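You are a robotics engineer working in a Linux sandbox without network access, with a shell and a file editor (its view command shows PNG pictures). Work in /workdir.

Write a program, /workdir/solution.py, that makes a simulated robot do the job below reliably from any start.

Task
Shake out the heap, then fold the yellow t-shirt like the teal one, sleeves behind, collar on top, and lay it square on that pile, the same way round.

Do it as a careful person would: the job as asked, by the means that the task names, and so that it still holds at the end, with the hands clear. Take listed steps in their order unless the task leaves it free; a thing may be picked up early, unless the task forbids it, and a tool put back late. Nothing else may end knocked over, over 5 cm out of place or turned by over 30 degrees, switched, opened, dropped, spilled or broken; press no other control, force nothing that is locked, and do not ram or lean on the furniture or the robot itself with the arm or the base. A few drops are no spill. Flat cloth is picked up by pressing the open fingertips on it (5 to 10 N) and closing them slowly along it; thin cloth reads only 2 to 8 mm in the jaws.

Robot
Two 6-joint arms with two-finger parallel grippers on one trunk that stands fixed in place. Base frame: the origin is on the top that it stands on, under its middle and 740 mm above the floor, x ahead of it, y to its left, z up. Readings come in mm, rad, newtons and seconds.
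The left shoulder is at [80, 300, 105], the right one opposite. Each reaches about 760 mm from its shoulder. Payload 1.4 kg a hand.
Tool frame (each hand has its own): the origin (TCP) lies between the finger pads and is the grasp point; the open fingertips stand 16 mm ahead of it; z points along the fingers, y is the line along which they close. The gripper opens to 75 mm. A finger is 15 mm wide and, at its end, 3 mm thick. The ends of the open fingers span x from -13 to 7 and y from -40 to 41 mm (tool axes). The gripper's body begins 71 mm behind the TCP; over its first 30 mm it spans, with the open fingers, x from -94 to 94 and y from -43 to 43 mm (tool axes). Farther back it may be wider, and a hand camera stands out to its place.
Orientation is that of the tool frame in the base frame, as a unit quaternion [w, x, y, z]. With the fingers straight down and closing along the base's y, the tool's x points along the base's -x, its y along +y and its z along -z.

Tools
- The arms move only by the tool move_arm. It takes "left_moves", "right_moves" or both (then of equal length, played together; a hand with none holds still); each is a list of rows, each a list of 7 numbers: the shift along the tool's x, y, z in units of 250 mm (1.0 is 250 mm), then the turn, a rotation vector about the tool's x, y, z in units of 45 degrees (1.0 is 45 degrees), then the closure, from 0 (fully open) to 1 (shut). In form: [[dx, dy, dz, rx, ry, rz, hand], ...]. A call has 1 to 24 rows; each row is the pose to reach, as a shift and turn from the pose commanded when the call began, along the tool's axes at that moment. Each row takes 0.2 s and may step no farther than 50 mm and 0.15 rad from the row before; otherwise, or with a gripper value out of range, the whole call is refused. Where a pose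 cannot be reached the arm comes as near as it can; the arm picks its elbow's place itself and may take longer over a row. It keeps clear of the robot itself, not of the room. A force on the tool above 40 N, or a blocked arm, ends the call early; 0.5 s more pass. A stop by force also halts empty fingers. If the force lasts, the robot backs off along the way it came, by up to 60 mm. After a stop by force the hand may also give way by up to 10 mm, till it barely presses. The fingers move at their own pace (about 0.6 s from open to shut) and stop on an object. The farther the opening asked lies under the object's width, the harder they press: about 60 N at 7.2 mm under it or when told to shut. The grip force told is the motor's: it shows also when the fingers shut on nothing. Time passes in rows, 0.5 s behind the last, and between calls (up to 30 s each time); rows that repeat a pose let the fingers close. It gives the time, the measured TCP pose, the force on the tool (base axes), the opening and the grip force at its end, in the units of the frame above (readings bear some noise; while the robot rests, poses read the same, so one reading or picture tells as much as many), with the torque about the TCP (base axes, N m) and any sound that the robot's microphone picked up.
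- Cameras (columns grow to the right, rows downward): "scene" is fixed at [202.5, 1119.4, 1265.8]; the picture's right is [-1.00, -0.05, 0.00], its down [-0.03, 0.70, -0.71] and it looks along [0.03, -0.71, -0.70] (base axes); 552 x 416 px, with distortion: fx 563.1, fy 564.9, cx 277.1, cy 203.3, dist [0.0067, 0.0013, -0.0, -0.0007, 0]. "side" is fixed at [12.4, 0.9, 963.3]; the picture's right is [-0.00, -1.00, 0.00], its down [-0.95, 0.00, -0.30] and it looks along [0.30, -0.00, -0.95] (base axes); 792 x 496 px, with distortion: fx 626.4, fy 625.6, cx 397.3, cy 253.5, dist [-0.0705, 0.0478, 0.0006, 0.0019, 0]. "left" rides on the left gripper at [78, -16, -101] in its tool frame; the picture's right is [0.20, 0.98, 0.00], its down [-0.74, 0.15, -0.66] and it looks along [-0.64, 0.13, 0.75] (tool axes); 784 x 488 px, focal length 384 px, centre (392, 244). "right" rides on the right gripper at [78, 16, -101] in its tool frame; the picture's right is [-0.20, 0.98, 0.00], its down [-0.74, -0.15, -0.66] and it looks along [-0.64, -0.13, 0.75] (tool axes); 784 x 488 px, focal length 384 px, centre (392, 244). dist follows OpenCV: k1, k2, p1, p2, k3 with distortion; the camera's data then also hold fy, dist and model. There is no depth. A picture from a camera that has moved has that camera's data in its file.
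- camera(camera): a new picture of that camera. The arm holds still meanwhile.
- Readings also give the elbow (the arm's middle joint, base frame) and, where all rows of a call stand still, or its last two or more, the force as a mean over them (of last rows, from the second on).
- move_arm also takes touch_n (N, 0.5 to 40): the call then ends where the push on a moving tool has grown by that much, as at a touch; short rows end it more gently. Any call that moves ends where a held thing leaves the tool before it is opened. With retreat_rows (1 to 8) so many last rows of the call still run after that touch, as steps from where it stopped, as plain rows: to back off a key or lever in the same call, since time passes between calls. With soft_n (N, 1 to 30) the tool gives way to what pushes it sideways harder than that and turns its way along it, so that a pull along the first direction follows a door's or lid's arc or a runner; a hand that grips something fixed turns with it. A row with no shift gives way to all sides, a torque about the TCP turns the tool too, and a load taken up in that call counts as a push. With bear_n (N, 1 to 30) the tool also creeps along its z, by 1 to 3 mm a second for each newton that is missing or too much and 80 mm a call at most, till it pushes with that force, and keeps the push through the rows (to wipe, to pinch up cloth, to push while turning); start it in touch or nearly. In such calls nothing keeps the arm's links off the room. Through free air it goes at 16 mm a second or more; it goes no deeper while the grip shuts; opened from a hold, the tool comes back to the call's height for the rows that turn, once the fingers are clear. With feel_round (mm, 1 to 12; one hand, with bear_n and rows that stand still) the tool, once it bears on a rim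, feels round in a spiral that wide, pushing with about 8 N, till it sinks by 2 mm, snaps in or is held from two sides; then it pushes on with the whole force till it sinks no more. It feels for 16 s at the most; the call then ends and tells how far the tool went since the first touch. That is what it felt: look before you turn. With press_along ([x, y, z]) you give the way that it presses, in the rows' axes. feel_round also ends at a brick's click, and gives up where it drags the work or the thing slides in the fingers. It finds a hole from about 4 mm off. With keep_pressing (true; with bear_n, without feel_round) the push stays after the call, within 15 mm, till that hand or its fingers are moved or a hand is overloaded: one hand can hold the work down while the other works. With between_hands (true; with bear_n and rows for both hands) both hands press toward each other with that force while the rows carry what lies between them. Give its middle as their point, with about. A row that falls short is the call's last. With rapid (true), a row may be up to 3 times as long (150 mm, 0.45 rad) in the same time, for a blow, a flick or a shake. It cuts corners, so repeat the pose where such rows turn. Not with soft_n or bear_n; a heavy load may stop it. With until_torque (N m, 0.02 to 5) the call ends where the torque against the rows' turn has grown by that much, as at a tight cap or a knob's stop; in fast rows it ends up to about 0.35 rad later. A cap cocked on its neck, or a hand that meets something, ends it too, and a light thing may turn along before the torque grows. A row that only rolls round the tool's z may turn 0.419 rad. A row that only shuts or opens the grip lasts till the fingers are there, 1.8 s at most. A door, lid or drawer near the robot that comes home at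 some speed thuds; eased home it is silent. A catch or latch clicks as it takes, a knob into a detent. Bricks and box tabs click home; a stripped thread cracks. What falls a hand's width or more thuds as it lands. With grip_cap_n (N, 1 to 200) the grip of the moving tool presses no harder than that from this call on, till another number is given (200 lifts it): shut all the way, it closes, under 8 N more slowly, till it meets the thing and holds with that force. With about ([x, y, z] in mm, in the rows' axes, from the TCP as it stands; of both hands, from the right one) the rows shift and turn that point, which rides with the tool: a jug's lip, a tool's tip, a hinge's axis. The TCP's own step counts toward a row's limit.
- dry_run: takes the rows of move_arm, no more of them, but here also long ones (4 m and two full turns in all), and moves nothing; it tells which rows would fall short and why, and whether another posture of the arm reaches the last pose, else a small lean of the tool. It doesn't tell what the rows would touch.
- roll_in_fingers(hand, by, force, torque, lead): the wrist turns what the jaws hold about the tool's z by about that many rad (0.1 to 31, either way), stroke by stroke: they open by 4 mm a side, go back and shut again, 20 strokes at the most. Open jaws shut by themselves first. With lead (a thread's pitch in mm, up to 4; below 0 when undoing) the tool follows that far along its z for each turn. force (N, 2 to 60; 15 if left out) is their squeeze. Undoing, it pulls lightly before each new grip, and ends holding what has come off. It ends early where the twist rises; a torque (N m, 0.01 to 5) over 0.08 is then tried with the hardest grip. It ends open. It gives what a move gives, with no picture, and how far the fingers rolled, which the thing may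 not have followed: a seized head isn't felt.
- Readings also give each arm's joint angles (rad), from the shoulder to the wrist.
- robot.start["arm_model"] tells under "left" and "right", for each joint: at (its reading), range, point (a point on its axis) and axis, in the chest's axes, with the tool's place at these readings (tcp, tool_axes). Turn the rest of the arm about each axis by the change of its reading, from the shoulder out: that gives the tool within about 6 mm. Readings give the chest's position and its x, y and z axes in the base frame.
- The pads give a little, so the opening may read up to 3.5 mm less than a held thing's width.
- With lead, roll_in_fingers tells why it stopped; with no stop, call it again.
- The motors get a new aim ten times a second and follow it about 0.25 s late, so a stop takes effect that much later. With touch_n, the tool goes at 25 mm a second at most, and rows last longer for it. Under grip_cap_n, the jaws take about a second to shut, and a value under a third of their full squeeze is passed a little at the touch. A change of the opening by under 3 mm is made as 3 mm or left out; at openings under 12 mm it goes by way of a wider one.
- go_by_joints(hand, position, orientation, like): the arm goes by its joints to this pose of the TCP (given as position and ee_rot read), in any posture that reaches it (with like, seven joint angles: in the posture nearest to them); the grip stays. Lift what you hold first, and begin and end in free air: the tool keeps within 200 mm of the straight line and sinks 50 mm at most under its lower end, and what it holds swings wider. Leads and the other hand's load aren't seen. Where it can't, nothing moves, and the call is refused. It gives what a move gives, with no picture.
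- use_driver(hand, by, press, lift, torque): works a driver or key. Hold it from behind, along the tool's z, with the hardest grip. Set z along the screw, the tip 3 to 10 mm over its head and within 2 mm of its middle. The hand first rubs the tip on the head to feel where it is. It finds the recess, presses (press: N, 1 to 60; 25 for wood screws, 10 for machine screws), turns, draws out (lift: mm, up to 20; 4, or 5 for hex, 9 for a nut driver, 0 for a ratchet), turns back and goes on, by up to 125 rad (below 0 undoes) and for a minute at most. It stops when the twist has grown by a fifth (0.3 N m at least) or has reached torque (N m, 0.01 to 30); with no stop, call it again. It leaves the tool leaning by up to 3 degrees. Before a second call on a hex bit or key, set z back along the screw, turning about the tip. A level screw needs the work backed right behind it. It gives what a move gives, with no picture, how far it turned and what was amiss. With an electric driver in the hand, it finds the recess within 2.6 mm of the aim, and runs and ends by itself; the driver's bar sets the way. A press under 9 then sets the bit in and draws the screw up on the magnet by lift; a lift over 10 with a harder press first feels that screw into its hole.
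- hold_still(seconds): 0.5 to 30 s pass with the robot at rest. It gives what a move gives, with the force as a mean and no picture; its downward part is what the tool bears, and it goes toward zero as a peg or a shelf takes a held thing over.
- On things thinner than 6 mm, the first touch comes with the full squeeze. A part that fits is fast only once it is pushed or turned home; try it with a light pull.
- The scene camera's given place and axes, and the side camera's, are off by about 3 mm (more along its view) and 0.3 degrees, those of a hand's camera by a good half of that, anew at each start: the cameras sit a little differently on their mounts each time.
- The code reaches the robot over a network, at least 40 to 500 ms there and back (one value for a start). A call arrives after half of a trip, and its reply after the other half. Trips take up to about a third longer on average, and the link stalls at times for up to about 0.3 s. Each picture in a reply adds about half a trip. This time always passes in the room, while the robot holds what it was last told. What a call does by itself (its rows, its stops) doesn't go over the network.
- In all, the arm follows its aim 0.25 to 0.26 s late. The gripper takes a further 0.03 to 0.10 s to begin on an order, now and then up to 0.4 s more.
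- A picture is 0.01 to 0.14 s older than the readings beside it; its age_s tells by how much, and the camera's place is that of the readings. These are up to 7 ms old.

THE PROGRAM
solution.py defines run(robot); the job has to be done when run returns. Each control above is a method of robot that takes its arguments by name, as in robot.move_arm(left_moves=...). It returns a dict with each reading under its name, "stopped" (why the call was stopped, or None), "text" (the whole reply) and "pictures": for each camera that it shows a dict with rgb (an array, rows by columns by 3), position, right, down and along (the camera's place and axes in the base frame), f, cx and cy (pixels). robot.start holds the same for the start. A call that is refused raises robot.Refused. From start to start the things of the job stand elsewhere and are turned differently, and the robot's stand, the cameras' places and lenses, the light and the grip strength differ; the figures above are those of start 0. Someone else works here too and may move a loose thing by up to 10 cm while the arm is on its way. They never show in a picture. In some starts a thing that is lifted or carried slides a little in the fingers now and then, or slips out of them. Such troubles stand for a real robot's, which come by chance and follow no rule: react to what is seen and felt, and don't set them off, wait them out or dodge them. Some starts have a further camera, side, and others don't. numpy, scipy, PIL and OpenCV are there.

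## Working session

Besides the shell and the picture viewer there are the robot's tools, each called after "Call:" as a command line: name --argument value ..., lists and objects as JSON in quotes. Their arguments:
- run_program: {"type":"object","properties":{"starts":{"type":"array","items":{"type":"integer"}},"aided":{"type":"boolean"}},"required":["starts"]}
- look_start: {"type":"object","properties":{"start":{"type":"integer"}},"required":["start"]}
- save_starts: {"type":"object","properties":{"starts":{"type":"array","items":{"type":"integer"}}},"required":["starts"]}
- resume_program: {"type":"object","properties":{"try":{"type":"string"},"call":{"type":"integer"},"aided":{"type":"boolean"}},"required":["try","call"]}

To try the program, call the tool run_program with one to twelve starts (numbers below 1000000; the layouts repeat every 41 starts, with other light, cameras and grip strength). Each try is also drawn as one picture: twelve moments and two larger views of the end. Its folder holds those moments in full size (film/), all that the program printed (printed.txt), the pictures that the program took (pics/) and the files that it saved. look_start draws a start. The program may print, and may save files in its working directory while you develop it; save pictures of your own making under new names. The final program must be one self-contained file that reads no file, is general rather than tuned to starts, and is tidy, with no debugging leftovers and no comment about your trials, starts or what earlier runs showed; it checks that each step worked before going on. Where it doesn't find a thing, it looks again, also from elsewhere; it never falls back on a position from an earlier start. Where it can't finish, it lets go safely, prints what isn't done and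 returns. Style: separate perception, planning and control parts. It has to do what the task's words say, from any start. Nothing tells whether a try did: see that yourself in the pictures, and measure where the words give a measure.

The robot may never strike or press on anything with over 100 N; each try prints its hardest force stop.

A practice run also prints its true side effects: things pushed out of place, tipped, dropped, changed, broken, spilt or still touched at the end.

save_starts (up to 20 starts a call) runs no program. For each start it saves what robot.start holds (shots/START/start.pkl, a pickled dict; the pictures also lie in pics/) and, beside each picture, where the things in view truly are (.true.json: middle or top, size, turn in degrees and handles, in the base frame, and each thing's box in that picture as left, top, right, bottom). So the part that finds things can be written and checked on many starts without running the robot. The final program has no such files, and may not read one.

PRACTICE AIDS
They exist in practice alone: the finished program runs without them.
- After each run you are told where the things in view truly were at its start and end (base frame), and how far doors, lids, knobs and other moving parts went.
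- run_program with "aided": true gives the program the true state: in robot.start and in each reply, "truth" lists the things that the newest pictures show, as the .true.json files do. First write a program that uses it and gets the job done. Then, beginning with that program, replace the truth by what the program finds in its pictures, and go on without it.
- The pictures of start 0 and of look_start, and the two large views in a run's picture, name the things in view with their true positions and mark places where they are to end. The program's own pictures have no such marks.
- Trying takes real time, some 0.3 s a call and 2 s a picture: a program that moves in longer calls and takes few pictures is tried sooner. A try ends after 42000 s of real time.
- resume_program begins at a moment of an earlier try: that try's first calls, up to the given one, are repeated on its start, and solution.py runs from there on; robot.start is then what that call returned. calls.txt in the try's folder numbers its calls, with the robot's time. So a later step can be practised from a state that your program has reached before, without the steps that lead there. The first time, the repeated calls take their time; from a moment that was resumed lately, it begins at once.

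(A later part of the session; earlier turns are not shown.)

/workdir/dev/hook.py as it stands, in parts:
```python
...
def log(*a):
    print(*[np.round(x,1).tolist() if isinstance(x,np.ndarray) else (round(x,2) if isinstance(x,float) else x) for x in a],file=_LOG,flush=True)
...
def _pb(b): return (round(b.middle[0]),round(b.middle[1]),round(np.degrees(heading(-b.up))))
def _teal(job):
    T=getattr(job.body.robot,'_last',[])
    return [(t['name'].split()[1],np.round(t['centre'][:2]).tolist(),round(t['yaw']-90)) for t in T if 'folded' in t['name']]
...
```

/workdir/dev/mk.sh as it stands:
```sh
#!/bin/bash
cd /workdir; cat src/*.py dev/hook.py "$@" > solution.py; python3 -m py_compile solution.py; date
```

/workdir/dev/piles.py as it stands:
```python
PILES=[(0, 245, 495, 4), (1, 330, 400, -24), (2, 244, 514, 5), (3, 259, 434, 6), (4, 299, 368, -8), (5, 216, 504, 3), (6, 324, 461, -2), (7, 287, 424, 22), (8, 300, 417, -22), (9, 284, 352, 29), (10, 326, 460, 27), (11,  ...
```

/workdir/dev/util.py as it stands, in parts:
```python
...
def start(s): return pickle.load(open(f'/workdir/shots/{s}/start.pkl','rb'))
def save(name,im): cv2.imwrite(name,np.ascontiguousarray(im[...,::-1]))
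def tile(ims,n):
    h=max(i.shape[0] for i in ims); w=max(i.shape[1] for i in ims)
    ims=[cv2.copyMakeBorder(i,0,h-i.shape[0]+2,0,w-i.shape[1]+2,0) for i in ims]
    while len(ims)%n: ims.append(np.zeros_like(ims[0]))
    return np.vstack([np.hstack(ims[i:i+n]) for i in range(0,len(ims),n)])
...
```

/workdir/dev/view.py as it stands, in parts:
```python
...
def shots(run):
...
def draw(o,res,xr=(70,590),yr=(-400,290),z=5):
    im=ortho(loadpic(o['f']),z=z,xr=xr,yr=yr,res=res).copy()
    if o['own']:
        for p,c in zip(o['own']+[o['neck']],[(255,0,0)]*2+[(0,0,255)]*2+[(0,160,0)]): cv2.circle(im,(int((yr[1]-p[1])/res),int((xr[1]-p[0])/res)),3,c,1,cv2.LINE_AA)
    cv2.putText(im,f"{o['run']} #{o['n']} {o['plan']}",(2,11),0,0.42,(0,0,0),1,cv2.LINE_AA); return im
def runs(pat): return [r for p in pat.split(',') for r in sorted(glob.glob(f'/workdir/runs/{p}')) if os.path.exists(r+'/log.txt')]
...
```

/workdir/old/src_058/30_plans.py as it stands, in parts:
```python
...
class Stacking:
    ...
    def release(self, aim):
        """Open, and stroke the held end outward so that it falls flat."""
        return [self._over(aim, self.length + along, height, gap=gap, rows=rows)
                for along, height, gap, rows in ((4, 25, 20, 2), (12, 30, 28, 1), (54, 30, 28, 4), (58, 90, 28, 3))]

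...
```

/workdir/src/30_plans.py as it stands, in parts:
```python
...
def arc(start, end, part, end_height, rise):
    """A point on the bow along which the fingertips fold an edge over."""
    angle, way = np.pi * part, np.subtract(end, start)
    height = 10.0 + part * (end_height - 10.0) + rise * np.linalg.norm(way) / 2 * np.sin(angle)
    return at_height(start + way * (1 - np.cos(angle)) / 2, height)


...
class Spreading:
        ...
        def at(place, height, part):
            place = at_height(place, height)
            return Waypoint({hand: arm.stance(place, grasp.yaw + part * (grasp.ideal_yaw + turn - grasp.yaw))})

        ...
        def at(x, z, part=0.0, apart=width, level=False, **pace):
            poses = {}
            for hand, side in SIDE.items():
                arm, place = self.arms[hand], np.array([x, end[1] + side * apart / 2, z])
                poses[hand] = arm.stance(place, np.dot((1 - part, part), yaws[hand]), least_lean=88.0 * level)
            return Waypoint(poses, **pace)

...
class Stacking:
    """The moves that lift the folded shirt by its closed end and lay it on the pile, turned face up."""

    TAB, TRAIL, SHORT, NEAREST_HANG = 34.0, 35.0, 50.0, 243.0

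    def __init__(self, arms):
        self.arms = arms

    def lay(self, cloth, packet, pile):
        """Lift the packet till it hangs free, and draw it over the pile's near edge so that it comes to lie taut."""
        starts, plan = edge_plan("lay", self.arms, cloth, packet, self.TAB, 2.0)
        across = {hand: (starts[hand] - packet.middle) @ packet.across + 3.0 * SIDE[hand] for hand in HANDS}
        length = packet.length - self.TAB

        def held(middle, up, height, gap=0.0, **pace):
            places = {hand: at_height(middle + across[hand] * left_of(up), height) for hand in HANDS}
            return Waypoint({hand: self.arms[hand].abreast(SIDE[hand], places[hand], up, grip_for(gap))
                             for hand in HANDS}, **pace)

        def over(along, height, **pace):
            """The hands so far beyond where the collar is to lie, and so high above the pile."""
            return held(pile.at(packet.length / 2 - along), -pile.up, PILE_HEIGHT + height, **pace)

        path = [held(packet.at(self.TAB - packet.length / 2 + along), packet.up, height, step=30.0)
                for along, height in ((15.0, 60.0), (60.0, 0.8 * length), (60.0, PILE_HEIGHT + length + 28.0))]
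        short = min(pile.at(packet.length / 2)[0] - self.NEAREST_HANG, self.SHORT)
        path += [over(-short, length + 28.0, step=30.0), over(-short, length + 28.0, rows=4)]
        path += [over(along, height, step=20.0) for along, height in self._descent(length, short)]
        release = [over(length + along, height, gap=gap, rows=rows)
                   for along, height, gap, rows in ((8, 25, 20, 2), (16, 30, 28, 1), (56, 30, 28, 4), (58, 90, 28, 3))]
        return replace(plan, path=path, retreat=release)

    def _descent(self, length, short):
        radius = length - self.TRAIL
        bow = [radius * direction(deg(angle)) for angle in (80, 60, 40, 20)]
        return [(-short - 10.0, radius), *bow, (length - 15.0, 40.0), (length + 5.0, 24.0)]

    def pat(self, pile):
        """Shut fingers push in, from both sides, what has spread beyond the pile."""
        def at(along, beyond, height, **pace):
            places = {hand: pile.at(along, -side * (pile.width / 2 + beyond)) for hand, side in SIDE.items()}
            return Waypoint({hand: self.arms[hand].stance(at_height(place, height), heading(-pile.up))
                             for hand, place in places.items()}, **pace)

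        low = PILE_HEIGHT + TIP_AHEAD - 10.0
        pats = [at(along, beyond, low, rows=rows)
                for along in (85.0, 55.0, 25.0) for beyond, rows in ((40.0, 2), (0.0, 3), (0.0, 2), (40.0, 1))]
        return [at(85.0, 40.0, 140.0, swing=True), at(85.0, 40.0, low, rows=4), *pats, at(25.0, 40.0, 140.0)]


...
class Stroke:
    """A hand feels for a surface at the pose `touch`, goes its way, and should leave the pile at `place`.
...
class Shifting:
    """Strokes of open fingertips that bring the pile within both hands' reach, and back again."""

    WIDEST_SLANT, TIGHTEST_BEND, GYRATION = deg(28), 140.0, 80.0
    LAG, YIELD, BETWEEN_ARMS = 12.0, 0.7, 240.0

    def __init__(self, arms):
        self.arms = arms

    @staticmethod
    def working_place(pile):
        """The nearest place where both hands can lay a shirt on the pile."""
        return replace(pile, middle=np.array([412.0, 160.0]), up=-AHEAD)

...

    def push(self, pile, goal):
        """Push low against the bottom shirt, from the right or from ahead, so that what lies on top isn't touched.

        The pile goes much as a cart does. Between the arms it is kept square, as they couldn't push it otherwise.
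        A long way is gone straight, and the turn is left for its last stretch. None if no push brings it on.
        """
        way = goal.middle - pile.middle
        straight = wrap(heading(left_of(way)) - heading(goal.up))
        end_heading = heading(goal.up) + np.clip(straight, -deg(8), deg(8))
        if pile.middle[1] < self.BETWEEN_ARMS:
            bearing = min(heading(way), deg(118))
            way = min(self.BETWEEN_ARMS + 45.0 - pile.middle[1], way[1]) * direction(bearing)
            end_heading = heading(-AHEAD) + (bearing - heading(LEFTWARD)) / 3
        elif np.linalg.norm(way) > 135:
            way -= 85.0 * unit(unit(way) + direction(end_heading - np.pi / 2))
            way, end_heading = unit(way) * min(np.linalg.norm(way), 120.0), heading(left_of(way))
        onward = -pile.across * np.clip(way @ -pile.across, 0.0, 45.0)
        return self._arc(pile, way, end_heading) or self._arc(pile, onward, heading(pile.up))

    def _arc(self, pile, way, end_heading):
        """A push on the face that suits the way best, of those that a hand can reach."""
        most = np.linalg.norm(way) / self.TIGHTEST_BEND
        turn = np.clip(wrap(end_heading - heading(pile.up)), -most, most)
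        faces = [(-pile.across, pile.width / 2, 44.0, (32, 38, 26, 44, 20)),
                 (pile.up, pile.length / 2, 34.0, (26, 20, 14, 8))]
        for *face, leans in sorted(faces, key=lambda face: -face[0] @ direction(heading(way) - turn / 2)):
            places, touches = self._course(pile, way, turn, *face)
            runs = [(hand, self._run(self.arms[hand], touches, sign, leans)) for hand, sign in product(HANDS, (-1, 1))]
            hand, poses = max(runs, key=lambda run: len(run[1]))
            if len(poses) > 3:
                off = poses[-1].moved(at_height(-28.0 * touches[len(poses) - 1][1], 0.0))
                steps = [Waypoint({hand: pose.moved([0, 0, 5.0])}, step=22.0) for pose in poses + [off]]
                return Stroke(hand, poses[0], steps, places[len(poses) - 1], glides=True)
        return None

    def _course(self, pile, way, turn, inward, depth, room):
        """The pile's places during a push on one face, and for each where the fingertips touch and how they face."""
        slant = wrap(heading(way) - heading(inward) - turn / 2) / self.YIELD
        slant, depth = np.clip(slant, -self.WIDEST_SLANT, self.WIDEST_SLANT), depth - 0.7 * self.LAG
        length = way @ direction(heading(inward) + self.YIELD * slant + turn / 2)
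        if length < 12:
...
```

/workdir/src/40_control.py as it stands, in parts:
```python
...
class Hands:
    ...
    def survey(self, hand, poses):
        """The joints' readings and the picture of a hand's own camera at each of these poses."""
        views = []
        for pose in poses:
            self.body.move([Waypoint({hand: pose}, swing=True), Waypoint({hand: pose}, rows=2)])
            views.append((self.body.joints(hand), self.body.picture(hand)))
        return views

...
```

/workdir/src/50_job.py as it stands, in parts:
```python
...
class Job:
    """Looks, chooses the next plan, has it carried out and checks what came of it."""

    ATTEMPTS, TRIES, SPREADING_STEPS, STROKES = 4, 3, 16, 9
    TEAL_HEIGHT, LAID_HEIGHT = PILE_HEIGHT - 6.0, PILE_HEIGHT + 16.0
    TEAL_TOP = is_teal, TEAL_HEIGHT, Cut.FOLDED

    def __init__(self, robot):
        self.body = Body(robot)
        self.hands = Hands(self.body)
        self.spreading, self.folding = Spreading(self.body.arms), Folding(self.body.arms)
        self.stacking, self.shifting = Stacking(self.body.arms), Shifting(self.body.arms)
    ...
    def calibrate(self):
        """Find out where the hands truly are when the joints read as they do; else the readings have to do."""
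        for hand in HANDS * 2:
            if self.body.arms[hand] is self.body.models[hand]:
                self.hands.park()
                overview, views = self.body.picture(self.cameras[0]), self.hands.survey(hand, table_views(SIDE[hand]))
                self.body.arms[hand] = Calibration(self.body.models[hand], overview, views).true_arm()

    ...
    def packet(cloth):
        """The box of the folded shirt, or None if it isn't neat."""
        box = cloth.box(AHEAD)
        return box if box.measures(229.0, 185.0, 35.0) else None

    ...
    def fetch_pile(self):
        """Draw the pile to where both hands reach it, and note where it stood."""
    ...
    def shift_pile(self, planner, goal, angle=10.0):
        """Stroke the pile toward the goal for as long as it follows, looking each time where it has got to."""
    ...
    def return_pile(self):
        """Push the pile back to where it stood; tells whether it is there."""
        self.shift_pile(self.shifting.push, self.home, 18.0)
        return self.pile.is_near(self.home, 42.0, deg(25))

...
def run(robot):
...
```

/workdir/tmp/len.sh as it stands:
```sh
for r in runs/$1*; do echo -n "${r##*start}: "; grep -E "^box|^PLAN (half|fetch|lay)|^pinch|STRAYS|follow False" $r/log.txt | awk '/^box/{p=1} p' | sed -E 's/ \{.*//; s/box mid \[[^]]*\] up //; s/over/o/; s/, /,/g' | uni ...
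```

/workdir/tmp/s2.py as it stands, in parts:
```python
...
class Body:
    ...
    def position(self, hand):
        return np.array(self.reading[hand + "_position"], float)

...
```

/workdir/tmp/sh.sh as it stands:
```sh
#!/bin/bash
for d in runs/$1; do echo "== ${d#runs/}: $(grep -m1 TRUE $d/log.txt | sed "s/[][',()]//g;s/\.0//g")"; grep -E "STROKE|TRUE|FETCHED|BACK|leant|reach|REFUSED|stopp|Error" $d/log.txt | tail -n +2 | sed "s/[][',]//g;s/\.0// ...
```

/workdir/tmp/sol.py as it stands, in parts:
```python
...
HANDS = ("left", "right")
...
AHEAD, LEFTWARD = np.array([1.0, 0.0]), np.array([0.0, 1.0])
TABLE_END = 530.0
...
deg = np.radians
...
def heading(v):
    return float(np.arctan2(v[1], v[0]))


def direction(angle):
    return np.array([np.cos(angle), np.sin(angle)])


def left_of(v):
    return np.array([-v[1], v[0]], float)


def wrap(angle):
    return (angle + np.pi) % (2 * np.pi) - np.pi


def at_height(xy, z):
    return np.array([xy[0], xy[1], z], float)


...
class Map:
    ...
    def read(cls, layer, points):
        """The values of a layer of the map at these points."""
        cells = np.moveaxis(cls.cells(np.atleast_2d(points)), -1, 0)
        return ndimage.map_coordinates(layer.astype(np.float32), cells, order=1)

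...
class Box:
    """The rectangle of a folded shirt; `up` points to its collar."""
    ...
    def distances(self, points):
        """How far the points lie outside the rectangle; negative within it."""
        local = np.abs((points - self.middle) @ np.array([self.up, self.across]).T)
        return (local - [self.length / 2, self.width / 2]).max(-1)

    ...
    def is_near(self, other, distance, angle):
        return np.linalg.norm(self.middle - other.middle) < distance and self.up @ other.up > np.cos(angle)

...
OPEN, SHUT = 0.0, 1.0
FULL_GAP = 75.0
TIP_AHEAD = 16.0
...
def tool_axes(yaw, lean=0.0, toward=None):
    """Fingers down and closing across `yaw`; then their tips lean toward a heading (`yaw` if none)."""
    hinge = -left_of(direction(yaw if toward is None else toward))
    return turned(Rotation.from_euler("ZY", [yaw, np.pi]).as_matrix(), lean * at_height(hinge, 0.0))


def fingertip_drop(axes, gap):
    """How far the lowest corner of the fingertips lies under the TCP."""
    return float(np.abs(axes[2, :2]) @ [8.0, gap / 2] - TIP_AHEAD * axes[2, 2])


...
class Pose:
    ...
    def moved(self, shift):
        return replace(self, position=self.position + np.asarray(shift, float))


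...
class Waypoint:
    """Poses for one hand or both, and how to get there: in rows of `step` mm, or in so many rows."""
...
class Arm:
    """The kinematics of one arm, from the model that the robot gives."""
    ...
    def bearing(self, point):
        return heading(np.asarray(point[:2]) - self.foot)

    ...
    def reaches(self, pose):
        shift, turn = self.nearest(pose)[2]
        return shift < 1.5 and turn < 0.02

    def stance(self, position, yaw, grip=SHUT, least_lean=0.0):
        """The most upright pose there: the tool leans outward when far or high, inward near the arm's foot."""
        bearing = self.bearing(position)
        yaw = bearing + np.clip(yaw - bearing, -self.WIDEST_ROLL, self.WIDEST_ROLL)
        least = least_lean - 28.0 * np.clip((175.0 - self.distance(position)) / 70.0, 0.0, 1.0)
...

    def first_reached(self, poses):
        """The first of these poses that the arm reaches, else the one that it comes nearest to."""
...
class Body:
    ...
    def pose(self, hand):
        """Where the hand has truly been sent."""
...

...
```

```bash
cd /workdir && cat > tmp/end2.py <<'E'
import sys; sys.path.insert(0,'/workdir/dev')
from view import *
ims=[]
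for r in sorted(runs(sys.argv[1]),key=lambda r:int(r.split('start')[-1])%3):
    S=shots(r)
    for n in ('lay','pat'):
        k=[i for i,o in enumerate(S) if o['plan'].startswith(n) and o['kind']=='LOOK']
        if k: ims.append(draw(S[k[0]],1.25,xr=(250,560),yr=(10,310),z=60))
save('/workdir/tmp/a.png',tile(ims,8))
E
python3 tmp/end2.py "059*"; bash tmp/len.sh 059 | sed 's/.*fetch; //' | cut -c1-330; for r in runs/059*; do echo -n "${r#*start}:$(grep -E "^PLAN" $r/log.txt | awk '{print $2}' | awk '/corner/{exit} {printf "%s", substr($1,1,1)}') "; done
```

```text
[5.6];5 216x177 o 3 [178,175,176,175,167];5 216x177 o 3 [178,175,176,176,167];lay; [7.0,5.9];-179 228x204 o 8 [183,189,202,217,219];STRAYS 17.81 -0.91 pile (399,167,1) edges [3.0,11.0,4.0,-4.0];-180 229x197 o 7 [184,190,195,205,204];STRAYS 13.11 -0.91 pile (399,167,1) edges [4.0,7.0,4.0,-1.0];
[4.0];3 220x180 o 2 [179,181,182,176,165];3 220x180 o 2 [178,180,182,177,165];lay; [6.5,6.1];-180 238x195 o 8 [187,190,201,205,171];STRAYS 14.24 8.88 pile (403,164,0) edges [9.0,0.0,0.0,-6.0];-180 238x187 o 2 [187,186,190,187,169];STRAYS 10.49 8.32 pile (403,164,0) edges [9.0,-2.0,0.0,-1.0];
[4.4];2 220x170 o 2 [173,171,168,168,167];3 219x171 o 2 [173,171,168,170,169];lay; [6.0,6.1];-175 232x198 o 8 [175,185,201,209,189];STRAYS 11.03 7.76 pile (399,156,3) edges [-3.0,6.0,-6.0,-4.0];-175 232x192 o 7 [177,183,194,199,180];STRAYS 11.38 6.86 pile (399,156,3) edges [-4.0,2.0,-7.0,-1.0];
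[3.8];4 218x176 o 4 [174,173,175,175,168];4 218x176 o 4 [174,173,175,175,170];lay; [6.1,6.5];-166 229x187 o 5 [172,175,185,192,189];STRAYS 10.76 4.21 pile (413,159,10) edges [2.0,5.0,2.0,7.0];-167 231x180 o 4 [172,174,177,188,182];STRAYS 8.63 4.15 pile (413,159,10) edges [4.0,-2.0,2.0,7.0];
[4.1];1 218x174 o 3 [175,174,173,172,169];1 218x174 o 3 [175,174,172,172,169];lay; [6.2,6.9];-173 230x194 o 6 [177,184,196,201,191];STRAYS 20.05 12.36 pile (401,166,1) edges [1.0,12.0,-0.0,7.0];-174 230x189 o 4 [178,181,193,191,183];STRAYS 12.23 11.38 pile (401,166,1) edges [2.0,6.0,1.0,6.0];
[4.1];3 222x181 o 5 [183,181,179,174,163];3 221x181 o 5 [183,181,179,175,163];lay; [6.5,6.8];-178 237x191 o 4 [181,184,193,194,186];STRAYS 14.82 9.99 pile (405,163,1) edges [-3.0,10.0,-11.0,7.0];-177 238x186 o 4 [180,183,190,186,181];STRAYS 13.42 10.59 pile (405,163,1) edges [-3.0,6.0,-12.0,8.0];
[5.2];-0 208x175 o 2 [172,173,175,175,172];-0 208x175 o 2 [172,173,175,177,173];lay; [6.3,6.6];-170 219x193 o 4 [181,180,189,197,198];STRAYS 12.03 9.22 pile (410,164,8) edges [-10.0,7.0,0.0,3.0];-170 219x189 o 3 [181,180,189,191,192];STRAYS 9.32 9.79 pile (410,164,8) edges [-9.0,6.0,0.0,6.0];
[5.0];0 216x172 o 3 [169,171,171,169,166];0 216x172 o 3 [169,171,172,169,166];lay; [6.5,6.5];-169 231x195 o 10 [174,182,194,204,198];STRAYS 20.77 12.12 pile (403,166,6) edges [-2.0,15.0,-3.0,9.0];-169 231x187 o 9 [174,180,191,193,187];STRAYS 13.43 11.9 pile (403,166,6) edges [-0.0,7.0,-3.0,9.0];
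[3.9];0 221x173 o 2 [169,171,174,174,171];0 222x174 o 2 [169,170,174,175,172];lay; [6.7,6.2];-174 230x194 o 10 [176,181,193,204,191];STRAYS 19.59 14.58 pile (401,156,2) edges [-12.0,8.0,-14.0,3.0];-175 231x188 o 6 [176,181,188,195,188];STRAYS 20.8 14.14 pile (401,156,2) edges [-12.0,4.0,-13.0,5.0];
[3.9];0 222x173 o 6 [177,172,172,169,161];lay; [6.0,6.3];-178 234x200 o 10 [181,186,198,210,195];STRAYS 20.33 7.26 pile (396,165,0) edges [6.0,15.0,1.0,4.0];-180 234x195 o 7 [184,186,192,204,190];STRAYS 14.35 6.36 pile (396,165,0) edges [7.0,10.0,2.0,4.0];
[4.8];1 212x174 o 2 [170,172,175,176,170];2 212x175 o 2 [170,172,175,176,171];lay; [6.4,6.4];-176 225x190 o 5 [171,178,189,194,190];STRAYS 13.85 8.66 pile (398,156,1) edges [-7.0,9.0,-2.0,7.0];-178 224x184 o 4 [172,176,183,186,185];STRAYS 6.27 7.94 pile (398,156,1) edges [-6.0,4.0,-1.0,9.0];
[4.2];0 220x172 o 3 [171,172,172,170,165];0 220x172 o 3 [171,172,172,170,166];lay; [6.2,8.9];-172 229x192 o 7 [176,187,192,200,174];STRAYS 28.04 30.5 pile (402,152,2) edges [-21.0,11.0,-21.0,8.0];-175 231x189 o 4 [178,185,189,191,166];STRAYS 28.27 30.27 pile (402,152,2) edges [-18.0,7.0,-21.0,7.0];
129:deeh 130:deeh 131:deehh 132:deeh 133:deeh 134:deeh 135:deeh 136:deeh 137:deh 138:deeh 139:deeh 140:deeh 
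```

View /workdir/tmp/a.png

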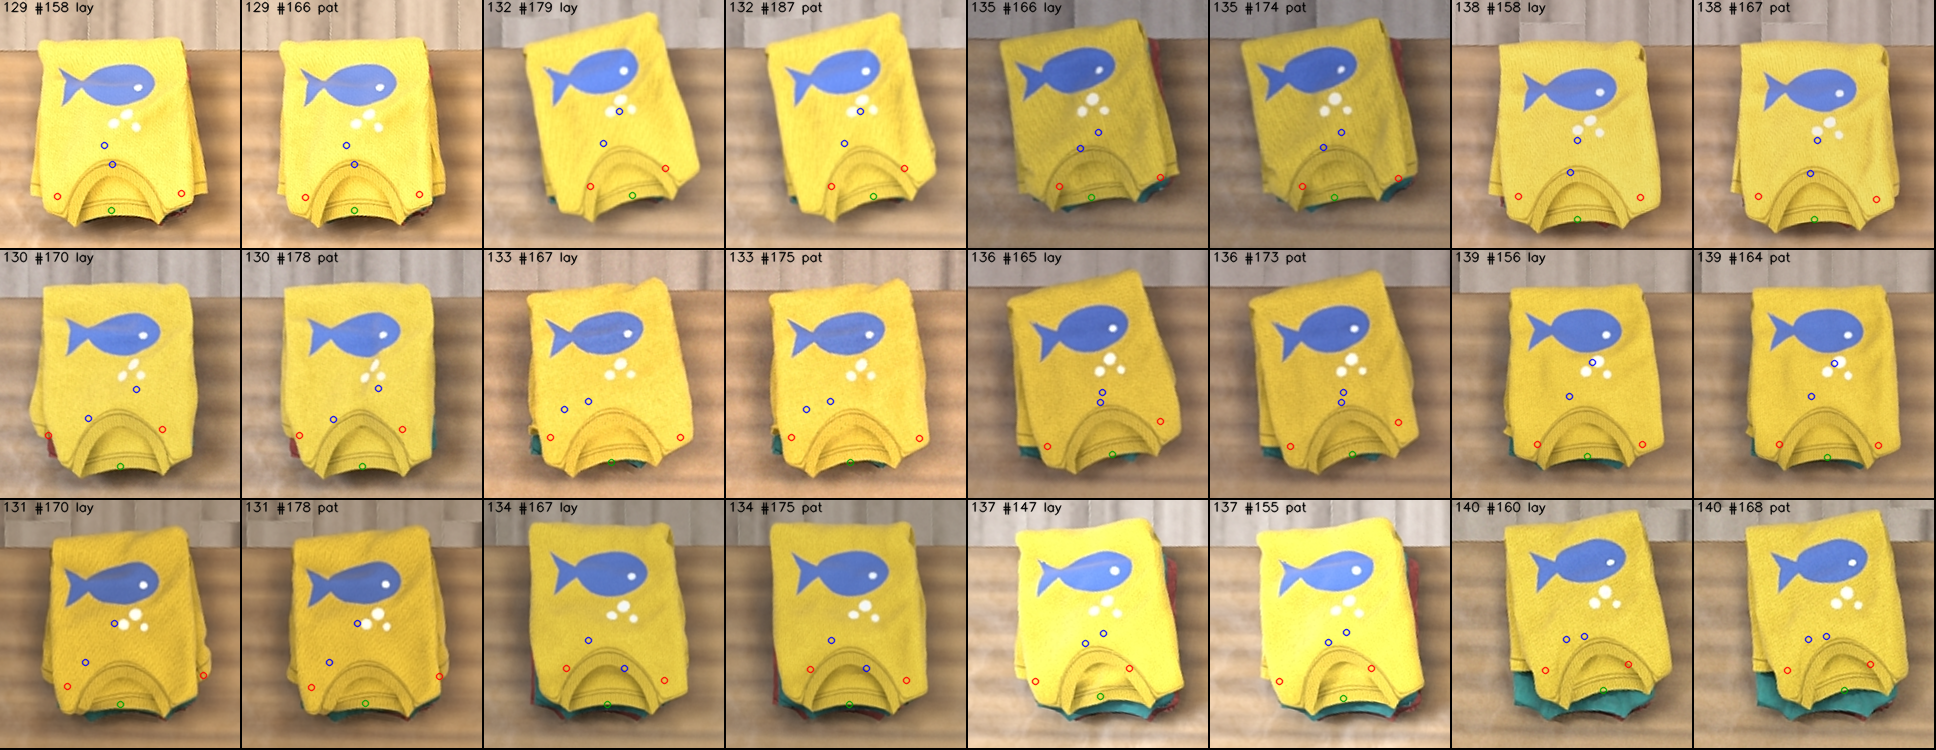

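```bash
cd /workdir && bash tmp/sh.sh "059_start1*" | sed 's/(red [^)]*)//g; s/BACK \(True\|False\).*/BACK \1/' | cut -c1-140
```

```text
== 059_start129: TRUE teal 324 461 -2 red 326 460 -4

  draw from (322 460 -1) to (l 412 160 0)    
  push from (399 167 1) to (r 359 278 5)   (teal 382 280 -1)  
  push from (380 281 1) to (l 332 374 23)   (teal 357 388 19)  
  push from (353 388 21) to (l 317 458 7)   (teal 339 461 5)  
  BACK True
== 059_start130: TRUE teal 287 424 22 red 290 421 19

  draw from (286 426 23) to (l 412 160 0)    
  draw from (393 168 1) to (l 412 160 0)    
  push from (403 164 0) to (r 339 266 8)   (teal 362 269 3)  
  push from (360 274 5) to (l 317 347 26)   (teal 339 355 21)  
  push from (335 358 23) to (l 282 423 31)   (teal 300 428 28)  
  BACK True
== 059_start131: TRUE teal 300 417 -22 red 301 409 -24

  draw from (298 415 -21) to (l 412 160 0)    
  push from (399 156 3) to (r 338 270 7)   (teal 369 274 0)  
  push from (366 274 0) to (l 309 331 34)   (teal 344 358 31)  
  push from (341 358 31) to (l 291 409 2)   (teal 322 419 1)  
  push from (320 419 2) to None  
  BACK True
== 059_start132: TRUE teal 284 352 29 red 288 353 27

  draw from (280 357 30) to (l 412 160 0)    
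  draw from (379 165 18) to (l 412 160 0)    
  draw from (409 163 12) to (l 412 160 0)    
  push from (413 159 10) to (r 339 261 9)   (teal 366 262 6)  
  push from (362 267 8) to (l 269 344 38)   (teal 313 378 36)  
  push from (309 381 37) to (l 281 356 38)   (teal 284 357 37)  
  BACK True
== 059_start133: TRUE teal 326 460 27 red 329 461 24

  draw from (329 458 28) to (l 412 160 0)    
  draw from (397 174 0) to (l 412 160 0)    
  push from (401 166 1) to (r 363 279 5)   (teal 373 287 2)  
  push from (377 286 4) to (l 351 376 13)   (teal 357 384 11)  
  push from (361 381 13) to (l 326 457 22)   (teal 329 469 20)  
  BACK True
== 059_start134: TRUE teal 283 356 18 red 285 350 16

  draw from (287 354 19) to (l 412 160 0)    
  draw from (389 162 7) to (l 412 160 0)    
  push from (405 163 1) to (r 338 265 9)   (teal 370 273 2)  
  push from (374 273 2) to (l 296 358 27)   (teal 337 388 24)  
  push from (340 387 24) to (l 328 395 27)   (teal 328 404 25)  
  push from (331 403 25) to None  
  BACK False
  push from (331 403 25) to None  
  BACK False
== 059_start135: TRUE teal 285 349 19 red 287 343 16

  draw from (285 348 19) to (l 412 160 0)    
  draw from (385 165 11) to (l 412 160 0)    
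  push from (410 164 8) to (r 339 261 9)   (teal 361 274 7)  
  push from (360 273 7) to (l 286 347 27)   (teal 328 376 25)  
  push from (327 374 25) to None  
  BACK False
  push from (327 374 25) to None  
  BACK False
== 059_start136: TRUE teal 322 374 31 red 326 376 29

  draw from (321 373 32) to (l 412 160 0)    
  draw from (389 171 8) to (l 412 160 0)    
  push from (403 166 6) to (r 347 271 7)   (teal 367 284 4)  
  push from (366 284 5) to (l 314 369 26)   (teal 321 384 22)  
  BACK True
== 059_start137: TRUE teal 189 538 -14 red 191 536 -17

  draw from (192 532 -13) to (l 412 160 0)    
  push from (401 156 2) to (r 329 263 9)   (teal 359 271 6)  
  push from (358 270 6) to (l 271 353 39)   (teal 310 386 36)  
  push from (307 383 36) to (l 211 444 53)   (teal 227 467 51)  
  push from (223 462 50) to (l 197 535 19)   (teal 204 539 19)  
  push from (202 535 19) to None  
  BACK False
  push from (202 535 19) to None  
  BACK False
== 059_start138: TRUE teal 267 451 12 red 267 442 9

  draw from (268 451 12) to (l 412 160 0)    
  push from (396 165 0) to (r 332 267 8)   (teal 346 278 5)  
  push from (346 278 8) to (l 294 369 26)   (teal 308 384 23)  
  push from (307 383 25) to (l 264 449 20)   (teal 275 459 18)  
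  BACK True
== 059_start139: TRUE teal 340 322 -20 red 341 315 -23

  draw from (340 324 -19) to (l 412 160 0)    
  push from (398 156 1) to (r 343 272 6)   (teal 357 283 4)  
  push from (357 286 6) to (l 340 323 -11)   (teal 357 330 -13)  
  BACK True
== 059_start140: TRUE teal 213 540 -20 red 214 533 -23

  draw from (218 540 -20) to (l 412 160 0)    
  push from (402 152 2) to (r 329 263 8)   (teal 342 277 3)  
  push from (345 278 3) to (l 269 370 33)   (teal 299 400 28)  
  push from (300 399 28) to (l 228 450 50)   (teal 235 476 45)  
  push from (237 475 45) to (l 226 542 18)   (teal 224 553 16)  
  push from (228 550 17) to None  
  BACK False
```

```bash
cd /workdir && for s in 134 131; do awk '/STROKE push/{n++} n>=1 && n<=3' runs/059_start$s/log.txt | grep -E "STROKE|TRUE|move_arm n=[1-3] \| . \[[0-9]+, [0-9]+, [0-9]{1,2}\]" | sed 's/t=.*| //; s/gap.*F/F/; s/, (.red.*//' | tr '\n' ' ' | sed 's/STROKE/\nSTROKE/g'; echo; done; cat > tmp/reach.py <<'E'
import sys,pickle; sys.path[:0]=['/workdir/tmp','/workdir/dev']
from sol import *
st=pickle.load(open('/workdir/shots/0/start.pkl','rb')); chest=np.array(st['chest position'])
a=Arm(st['arm_model']['left'],chest)
for lean in (-26,-20,-14,-8,0,5,10,20):
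    print(lean,max(d for d in range(200,700,5) if a.reaches(Pose(np.array([60.+d,300,22]),tool_axes(0,deg(lean))))), max(d for d in range(200,700,5) if a.reaches(Pose(np.array([60.+d,300,137]),tool_axes(0,deg(lean)))) or d==200))
from piles import PILES
print(sorted((x,y,h) for n,x,y,h in PILES))
E
python3 tmp/reach.py
```

```text
STROKE push from (405, 163, 1) to ('r', 338, 265, 9) goal (287, 354, 19) #179 r [452, 10, 18] F [-2, -1, 0]  #180 r [454, 33, 26] F [-5, -2, -1]  #181 r [454, 53, 23] F [-1, -3, 0]  #182 r [448, 74, 25] F [-3, -5, 0]  #183 r [442, 94, 27] F [-6, -7, 1]  #184 r [436, 114, 30] F [-3, -6, 2]  #185 r [432, 135, 28] F [6, -1, 7]  #186 r [418, 161, 31] F [0, -2, 3]  #187 r [416, 149, 21] F [4, 3, 0]  TRUE [('teal', [370.0, 273.0], 2) 
STROKE push from (374, 273, 2) to ('l', 296, 358, 27) goal (287, 354, 19) #199 l [415, 126, 21] F [-3, 1, -1]  #200 l [417, 141, 26] F [0, 1, 0]  #201 l [412, 168, 16] F [3, -3, 1]  #202 l [410, 197, 17] F [3, -3, 0]  #203 l [404, 227, 20] F [4, -4, -1]  #204 l [393, 255, 21] F [4, -3, -1]  #205 l [378, 282, 21] F [0, -2, 0]  #206 l [388, 263, 26] F [-3, 2, 0]  TRUE [('teal', [337.0, 388.0], 24) 
STROKE push from (340, 387, 24) to ('l', 328, 395, 27) goal (287, 354, 19) #216 l [434, 267, 21] F [2, -1, 0]  #217 l [425, 282, 17] F [4, -1, 0]  #218 l [417, 306, 19] F [3, -2, 0]  #219 l [410, 319, 18] F [1, -1, 0]  #220 l [420, 301, 28] F [-4, 2, -1]  TRUE [('teal', [328.0, 404.0], 25) 

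STROKE push from (399, 156, 3) to ('r', 338, 270, 7) goal (298, 415, -21) #182 r [448, 13, 22] F [-4, -3, 0]  #183 r [448, 35, 33] F [-4, -3, -2]  #184 r [447, 57, 29] F [-4, -3, 0]  #185 r [440, 80, 30] F [-4, -4, 0]  #186 r [434, 104, 32] F [-4, -5, 1]  #187 r [426, 126, 34] F [-3, -5, 3]  #188 r [417, 150, 36] F [-3, -7, 2]  #189 r [406, 173, 39] F [-1, -5, 2]  #190 r [409, 168, 37] F [3, 4, 4]  TRUE [('teal', [369.0, 274.0], 0) 
STROKE push from (366, 274, 0) to ('l', 309, 331, 34) goal (298, 415, -21) #202 l [413, 131, 27] F [-3, 2, -1]  #203 l [415, 144, 30] F [1, -1, 1]  #204 l [413, 170, 22] F [0, -2, 0]  #205 l [417, 204, 23] F [4, -3, -1]  #206 l [415, 237, 27] F [4, -2, 0]  #207 l [408, 268, 27] F [0, -1, 0]  #208 l [419, 252, 34] F [-3, 2, 0]  TRUE [('teal', [344.0, 358.0], 31) 
STROKE push from (341, 358, 31) to ('l', 291, 409, 2) goal (298, 415, -21) #218 l [410, 231, 24] F [-3, 2, 0]  #219 l [402, 243, 28] F [-3, 0, 0]  #220 l [392, 263, 24] F [1, -2, 0]  #221 l [356, 275, 22] F [4, -2, 0]  #222 l [323, 288, 26] F [2, -2, -1]  #223 l [292, 306, 25] F [2, -1, 0]  #224 l [292, 283, 29] F [-2, 2, -1]  TRUE [('teal', [322.0, 419.0], 1) 
-26 305 200
-20 345 200
-14 385 200
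-8 420 260
0 460 360
5 480 405
10 500 440
20 545 490
[(189, 538, -14), (203, 531, 14), (205, 565, 3), (213, 540, -20), (215, 517, -13), (216, 504, 3), (216, 532, 22), (220, 561, -11), (224, 482, 13), (229, 481, -8), (230, 536, -17), (244, 514, 5), (244, 570, -20), (245, 495, 4), (245, 505, -20), (259, 434, 6), (260, 313, 7), (267, 451, 12), (277, 357, 6), (283, 356, 18), (284, 352, 29), (284, 406, -25), (285, 349, 19), (287, 423, -19), (287, 424, 22), (287, 433, 10), (297, 417, 22), (299, 368, -8), (300, 417, -22), (322, 374, 31), (324, 399, -17), (324, 461, -2), (326, 460, 27), (330, 400, -24), (333, 407, 26), (335, 362, 11), (337, 322, 27), (340, 322, -20), (344, 441, 19), (349, 468, 15), (351, 460, -1)]
```

```bash
cd /workdir && python3 - <<'E'
s=open('src/30_plans.py').read()
a=s.index('    def push(self, pile, goal):')
s=s[:a]+'''    def push(self, pile, goal):
        """The next push toward the goal, or None. Pushes go against the pile's faces and leave its top alone.

        From the side the pile goes as a cart does, along an arc. By what that arc would pass the goal, the pile is
        first pushed in from ahead. Between the arms it has to stay square, and is taken along at a slant instead.
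        """
        way, turn = goal.middle - pile.middle, wrap(heading(goal.up) - heading(pile.up))
        inward, onward = way @ pile.up, way @ -pile.across
        sense, distance = np.copysign(1.0, onward), max(abs(onward), 1.0)
        turn = np.clip(2 * sense * np.arctan2(inward, distance), turn - deg(8), turn + deg(8))
        turn = np.clip(turn, -distance / self.TIGHTEST_BEND, distance / self.TIGHTEST_BEND)
        miss = inward - onward * np.tan(turn / 2)
        if pile.middle[1] < self.BETWEEN_ARMS:
            length = self.BETWEEN_ARMS + 35.0 - pile.middle[1]
            slant = np.clip(np.arctan2(miss, length) / self.YIELD, -self.WIDEST_SLANT, self.WIDEST_SLANT)
            return self._push(pile, -pile.across, length, wrap(np.pi - heading(pile.up)) + slant / 4, slant)
        foot, part = self.arms["left"].foot, min(self.LONGEST_PUSH / distance, 1.0)
        clear = [way for way in np.arange(miss, 0.0, -5.0) if pile.distances(foot - way * pile.up) > self.FOOT_ROOM]
        slant = sense * np.clip(np.arctan2(miss, distance), -deg(8), deg(8))
        return (self._push(pile, pile.up, max(clear, default=0.0), from_ahead=True)
                or self._push(pile, -sense * pile.across, part * distance / np.cos(turn / 2), part * turn, slant))

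    def _push(self, pile, inward, length, turn=0.0, slant=0.0, from_ahead=False):
        """A push by the hand that gets farthest with it. From ahead the wrist can hardly lean, from the side it can."""
        if length < self.SHORTEST_PUSH:
            return None
        depth, leans = (pile.length / 2, (8, 0, -4)) if from_ahead else (pile.width / 2, (32, 38, 26, 44, 20))
        places, touches = self._course(pile, inward, depth - 0.7 * self.LAG, length, turn, slant)
        runs = [(hand, self._run(self.arms[hand], touches, sign, leans)) for hand, sign in product(HANDS, (-1, 1))]
        hand, poses = max(runs, key=lambda run: len(run[1]))
        if len(poses) < 4 or poses[0].position[0] > TABLE_END - 6.0:
            return None
        off = poses[-1].moved(at_height(-28.0 * touches[len(poses) - 1][1], 0.0))
        steps = [Waypoint({hand: pose.moved([0, 0, 5.0])}, step=22.0) for pose in poses + [off]]
        return Stroke(hand, poses[0], steps, places[len(poses) - 1], glides=True)

    def _course(self, pile, inward, depth, length, turn, slant):
        """The pile's places during a push, and for each where the fingertips touch and how they face."""
        aside = np.clip(-(self.GYRATION ** 2 * turn / length + depth * np.sin(slant)) / np.cos(slant), -44.0, 44.0)
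        places = [pile, pile]
        touches = [(pile.middle - (depth + before) * inward + aside * left_of(inward), inward) for before in (42, 24)]
        for part in np.linspace(0.0, 1.0, 2 + int(length / 30.0)):
            facing = direction(heading(inward) + part * turn)
            middle = pile.middle + part * length * direction(heading(inward) + slant + part * turn / 2)
            places.append(replace(pile, middle=middle, up=direction(heading(pile.up) + part * turn)))
            touches.append((middle - depth * facing + aside * left_of(facing), facing))
        return places, touches

    @staticmethod
    def _run(arm, touches, sign, leans):
        """Leaning poses whose fingertips touch there side by side, as far as the arm gets with that side ahead."""
        def pushing(touch, facing, lean):
            axes = tool_axes(heading(sign * facing), lean, heading(facing))
            ahead = TIP_AHEAD * np.sin(lean) + 8.0 * np.cos(lean)
            return Pose(at_height(touch - ahead * facing, fingertip_drop(axes, FULL_GAP)), axes)

        poses = (arm.first_reached(pushing(*touch, lean) for lean in deg(leans)) for touch in touches)
        return list(takewhile(arm.reaches, poses))
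'''
s=s.replace('''    WIDEST_SLANT, TIGHTEST_BEND, GYRATION = deg(28), 140.0, 80.0
    LAG, YIELD, BETWEEN_ARMS = 12.0, 0.7, 240.0
''','''    WIDEST_SLANT, TIGHTEST_BEND, GYRATION = deg(28), 110.0, 80.0
    SHORTEST_PUSH, LONGEST_PUSH = 14.0, 140.0
    LAG, YIELD, BETWEEN_ARMS, FOOT_ROOM = 12.0, 0.7, 240.0, 80.0
''')
s=s.replace('np.array([412.0, 160.0]), up=-AHEAD','np.array([406.0, 160.0]), up=-AHEAD')
a=s.index('        short = min(pile.at('); b=s.index('        release = [')
s=s[:a]+'''        hanging = over(-min(pile.at(packet.length / 2)[0] - self.NEAREST_HANG, 28.0), length + 28.0, step=30.0)
        path += [hanging, replace(hanging, rows=4)]
        path += [over(part * length - short, height * length, step=20.0) for part, short, height in self.DESCENT]
'''+s[b:]
a=s.index('    def _descent('); b=s.index('    def pat(')
s=s[:a]+s[b:]
s=s.replace('''    TAB, TRAIL, SHORT, NEAREST_HANG = 34.0, 35.0, 50.0, 243.0
''','''    TAB, NEAREST_HANG = 34.0, 243.0
    DESCENT = (0.0, 38, 1.0), (0.2, 38, 0.8), (0.6, 38, 0.45), (0.8, 38, 0.27), (1.0, 22, 0.22), (1.0, 0, 0.13)
''')
s=s.replace('((8, 25, 20, 2), (16, 30, 28, 1), (56, 30, 28, 4), (58, 90, 28, 3))','((4, 25, 20, 2), (12, 30, 28, 1), (54, 30, 28, 4), (58, 90, 28, 3))')
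open('src/30_plans.py','w').write(s)
s=open('src/50_job.py').read()
s=s.replace('''self.shift_pile(self.shifting.push, self.home, 18.0)''','''self.shift_pile(self.shifting.push, self.home, 16.0)''').replace('SPREADING_STEPS, STROKES = 4, 3, 16, 9','SPREADING_STEPS, STROKES = 4, 3, 16, 12')
open('src/50_job.py','w').write(s)
E
cat src/*.py > tmp/sol.py; cat > tmp/simpush.py <<'E'
import sys,pickle; sys.path[:0]=['/workdir/tmp','/workdir/dev']
from sol import *
from piles import PILES
st=pickle.load(open('/workdir/shots/0/start.pkl','rb')); chest=np.array(st['chest position'])
S=Shifting({h:Arm(st['arm_model'][h],chest) for h in HANDS}); o=[]
for n,x,y,h in PILES:
    home=Box(np.array([x,y],float),-direction(deg(h)),229,189); p=replace(home,middle=np.array([400.,160]),up=-AHEAD); k=''
    while len(k)<9 and not p.is_near(home,20,deg(16)):
        w=S.push(p,home)
        if w is None: k+='-'; break
        d=w.place.middle-p.middle; q=w.place
        if len(k)==0: q=replace(q,middle=p.middle+[d[0]*0.55,d[1]*1.08],up=direction(heading(q.up)-deg(5)))
        k+='a' if d@p.up>0.9*np.linalg.norm(d) else w.hand[0] if d[1]>0 else 'b'; p=q
    o.append(f'{n}({x},{y},{h}):{k} {np.linalg.norm(p.middle-home.middle):.0f}/{np.degrees(wrap(heading(p.up)-heading(home.up))):.0f}')
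print(' | '.join(o))
E
python3 tmp/simpush.py; cat dev/e24.py
```

```text
0(245,495,4):rall 0/8 | 1(330,400,-24):ral 0/8 | 2(244,514,5):rall 0/8 | 3(259,434,6):rall 0/8 | 4(299,368,-8):ral 0/8 | 5(216,504,3):rall 0/8 | 6(324,461,-2):rall 0/8 | 7(287,424,22):rall 0/8 | 8(300,417,-22):ral 14/9 | 9(284,352,29):ral 0/8 | 10(326,460,27):rll 0/8 | 11(283,356,18):ral 0/8 | 12(285,349,19):ral 0/8 | 13(322,374,31):rlal 0/8 | 14(189,538,-14):ralla 2/8 | 15(267,451,12):rall 0/8 | 16(340,322,-20):ral 0/8 | 17(213,540,-20):ralla 4/8 | 18(220,561,-11):ralll 0/8 | 19(216,532,22):rall 0/8 | 20(245,505,-20):rall 1/8 | 21(287,423,-19):rall 0/8 | 22(337,322,27):rlla 5/-3 | 23(244,570,-20):ralll 0/8 | 24(284,406,-25):ral 3/8 | 25(260,313,7):ral 0/8 | 26(335,362,11):rl 12/8 | 27(333,407,26):rll 9/8 | 28(349,468,15):rll 0/8 | 29(224,482,13):rall 0/8 | 30(324,399,-17):ral 0/8 | 31(351,460,-1):rll 0/8 | 32(277,357,6):ral 0/8 | 33(205,565,3):ralll 0/8 | 34(230,536,-17):rall 7/8 | 35(215,517,-13):rall 14/8 | 36(297,417,22):rll 7/8 | 37(203,531,14):rall 0/8 | 38(344,441,19):rll 0/8 | 39(287,433,10):rall 0/8 | 40(229,481,-8):rall 0/8
def _do(job):
    job.fetch_pile(); log('FETCHED',_pb(job.pile),_pb(job.home))
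    job.return_pile(); job.hands.survey('left',[np.minimum(job.pile.middle,(400,520))]); log('TRUE',_teal(job))
Job.do=_do
Job.wind_up=lambda s: None
```

```bash
cd /workdir && cat > dev/e24.py <<'E'
def _do(job):
    job.calibrate(); job.fetch_pile(); log('FETCHED',_pb(job.pile),_pb(job.home))
    job.return_pile(); a=job.body.arms['left']; q=np.minimum(job.pile.middle,(400,520)); job.hands.survey('left',[a.stance(at_height(q,165.0),a.bearing(q),OPEN)]); log('TRUE',_teal(job))
Job.do=_do
Job.wind_up=lambda s: None
E
dev/mk.sh dev/e24.py; EXEC="Job.find_pile=lambda s,*a: s.pile and None or (None if s.pile else Box(np.array([260.,340]),-AHEAD,229,189))" timeout 550 python3 dev/fake.py 19 | grep -vE "^#|^fit|^feel|^box|LOOK|profile" | cut -c1-160 | tail
```

```text
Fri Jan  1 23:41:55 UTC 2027
The yellow t-shirt lies folded on the pile.
STROKE draw from (260, 340, 0) to ('l', 406, 160, 0) goal (406, 160, 0)
FETCHED (406, 160, 0) (260, 340, 0)
STROKE push from (406, 160, 0) to ('r', 346, 258, 7) goal (260, 340, 0)
STROKE push from (346, 258, 7) to ('l', 272, 249, 7) goal (260, 340, 0)
STROKE push from (272, 249, 7) to ('l', 260, 340, 8) goal (260, 340, 0)
BACK True mid [260.0, 340.0] up -172 L 229 W 189 over 0 mid [260.0, 340.0] up -180 L 229 W 189 over 0
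TRUE [('red', [218.0, 528.0], 19), ('teal', [216.0, 532.0], 22)]
```

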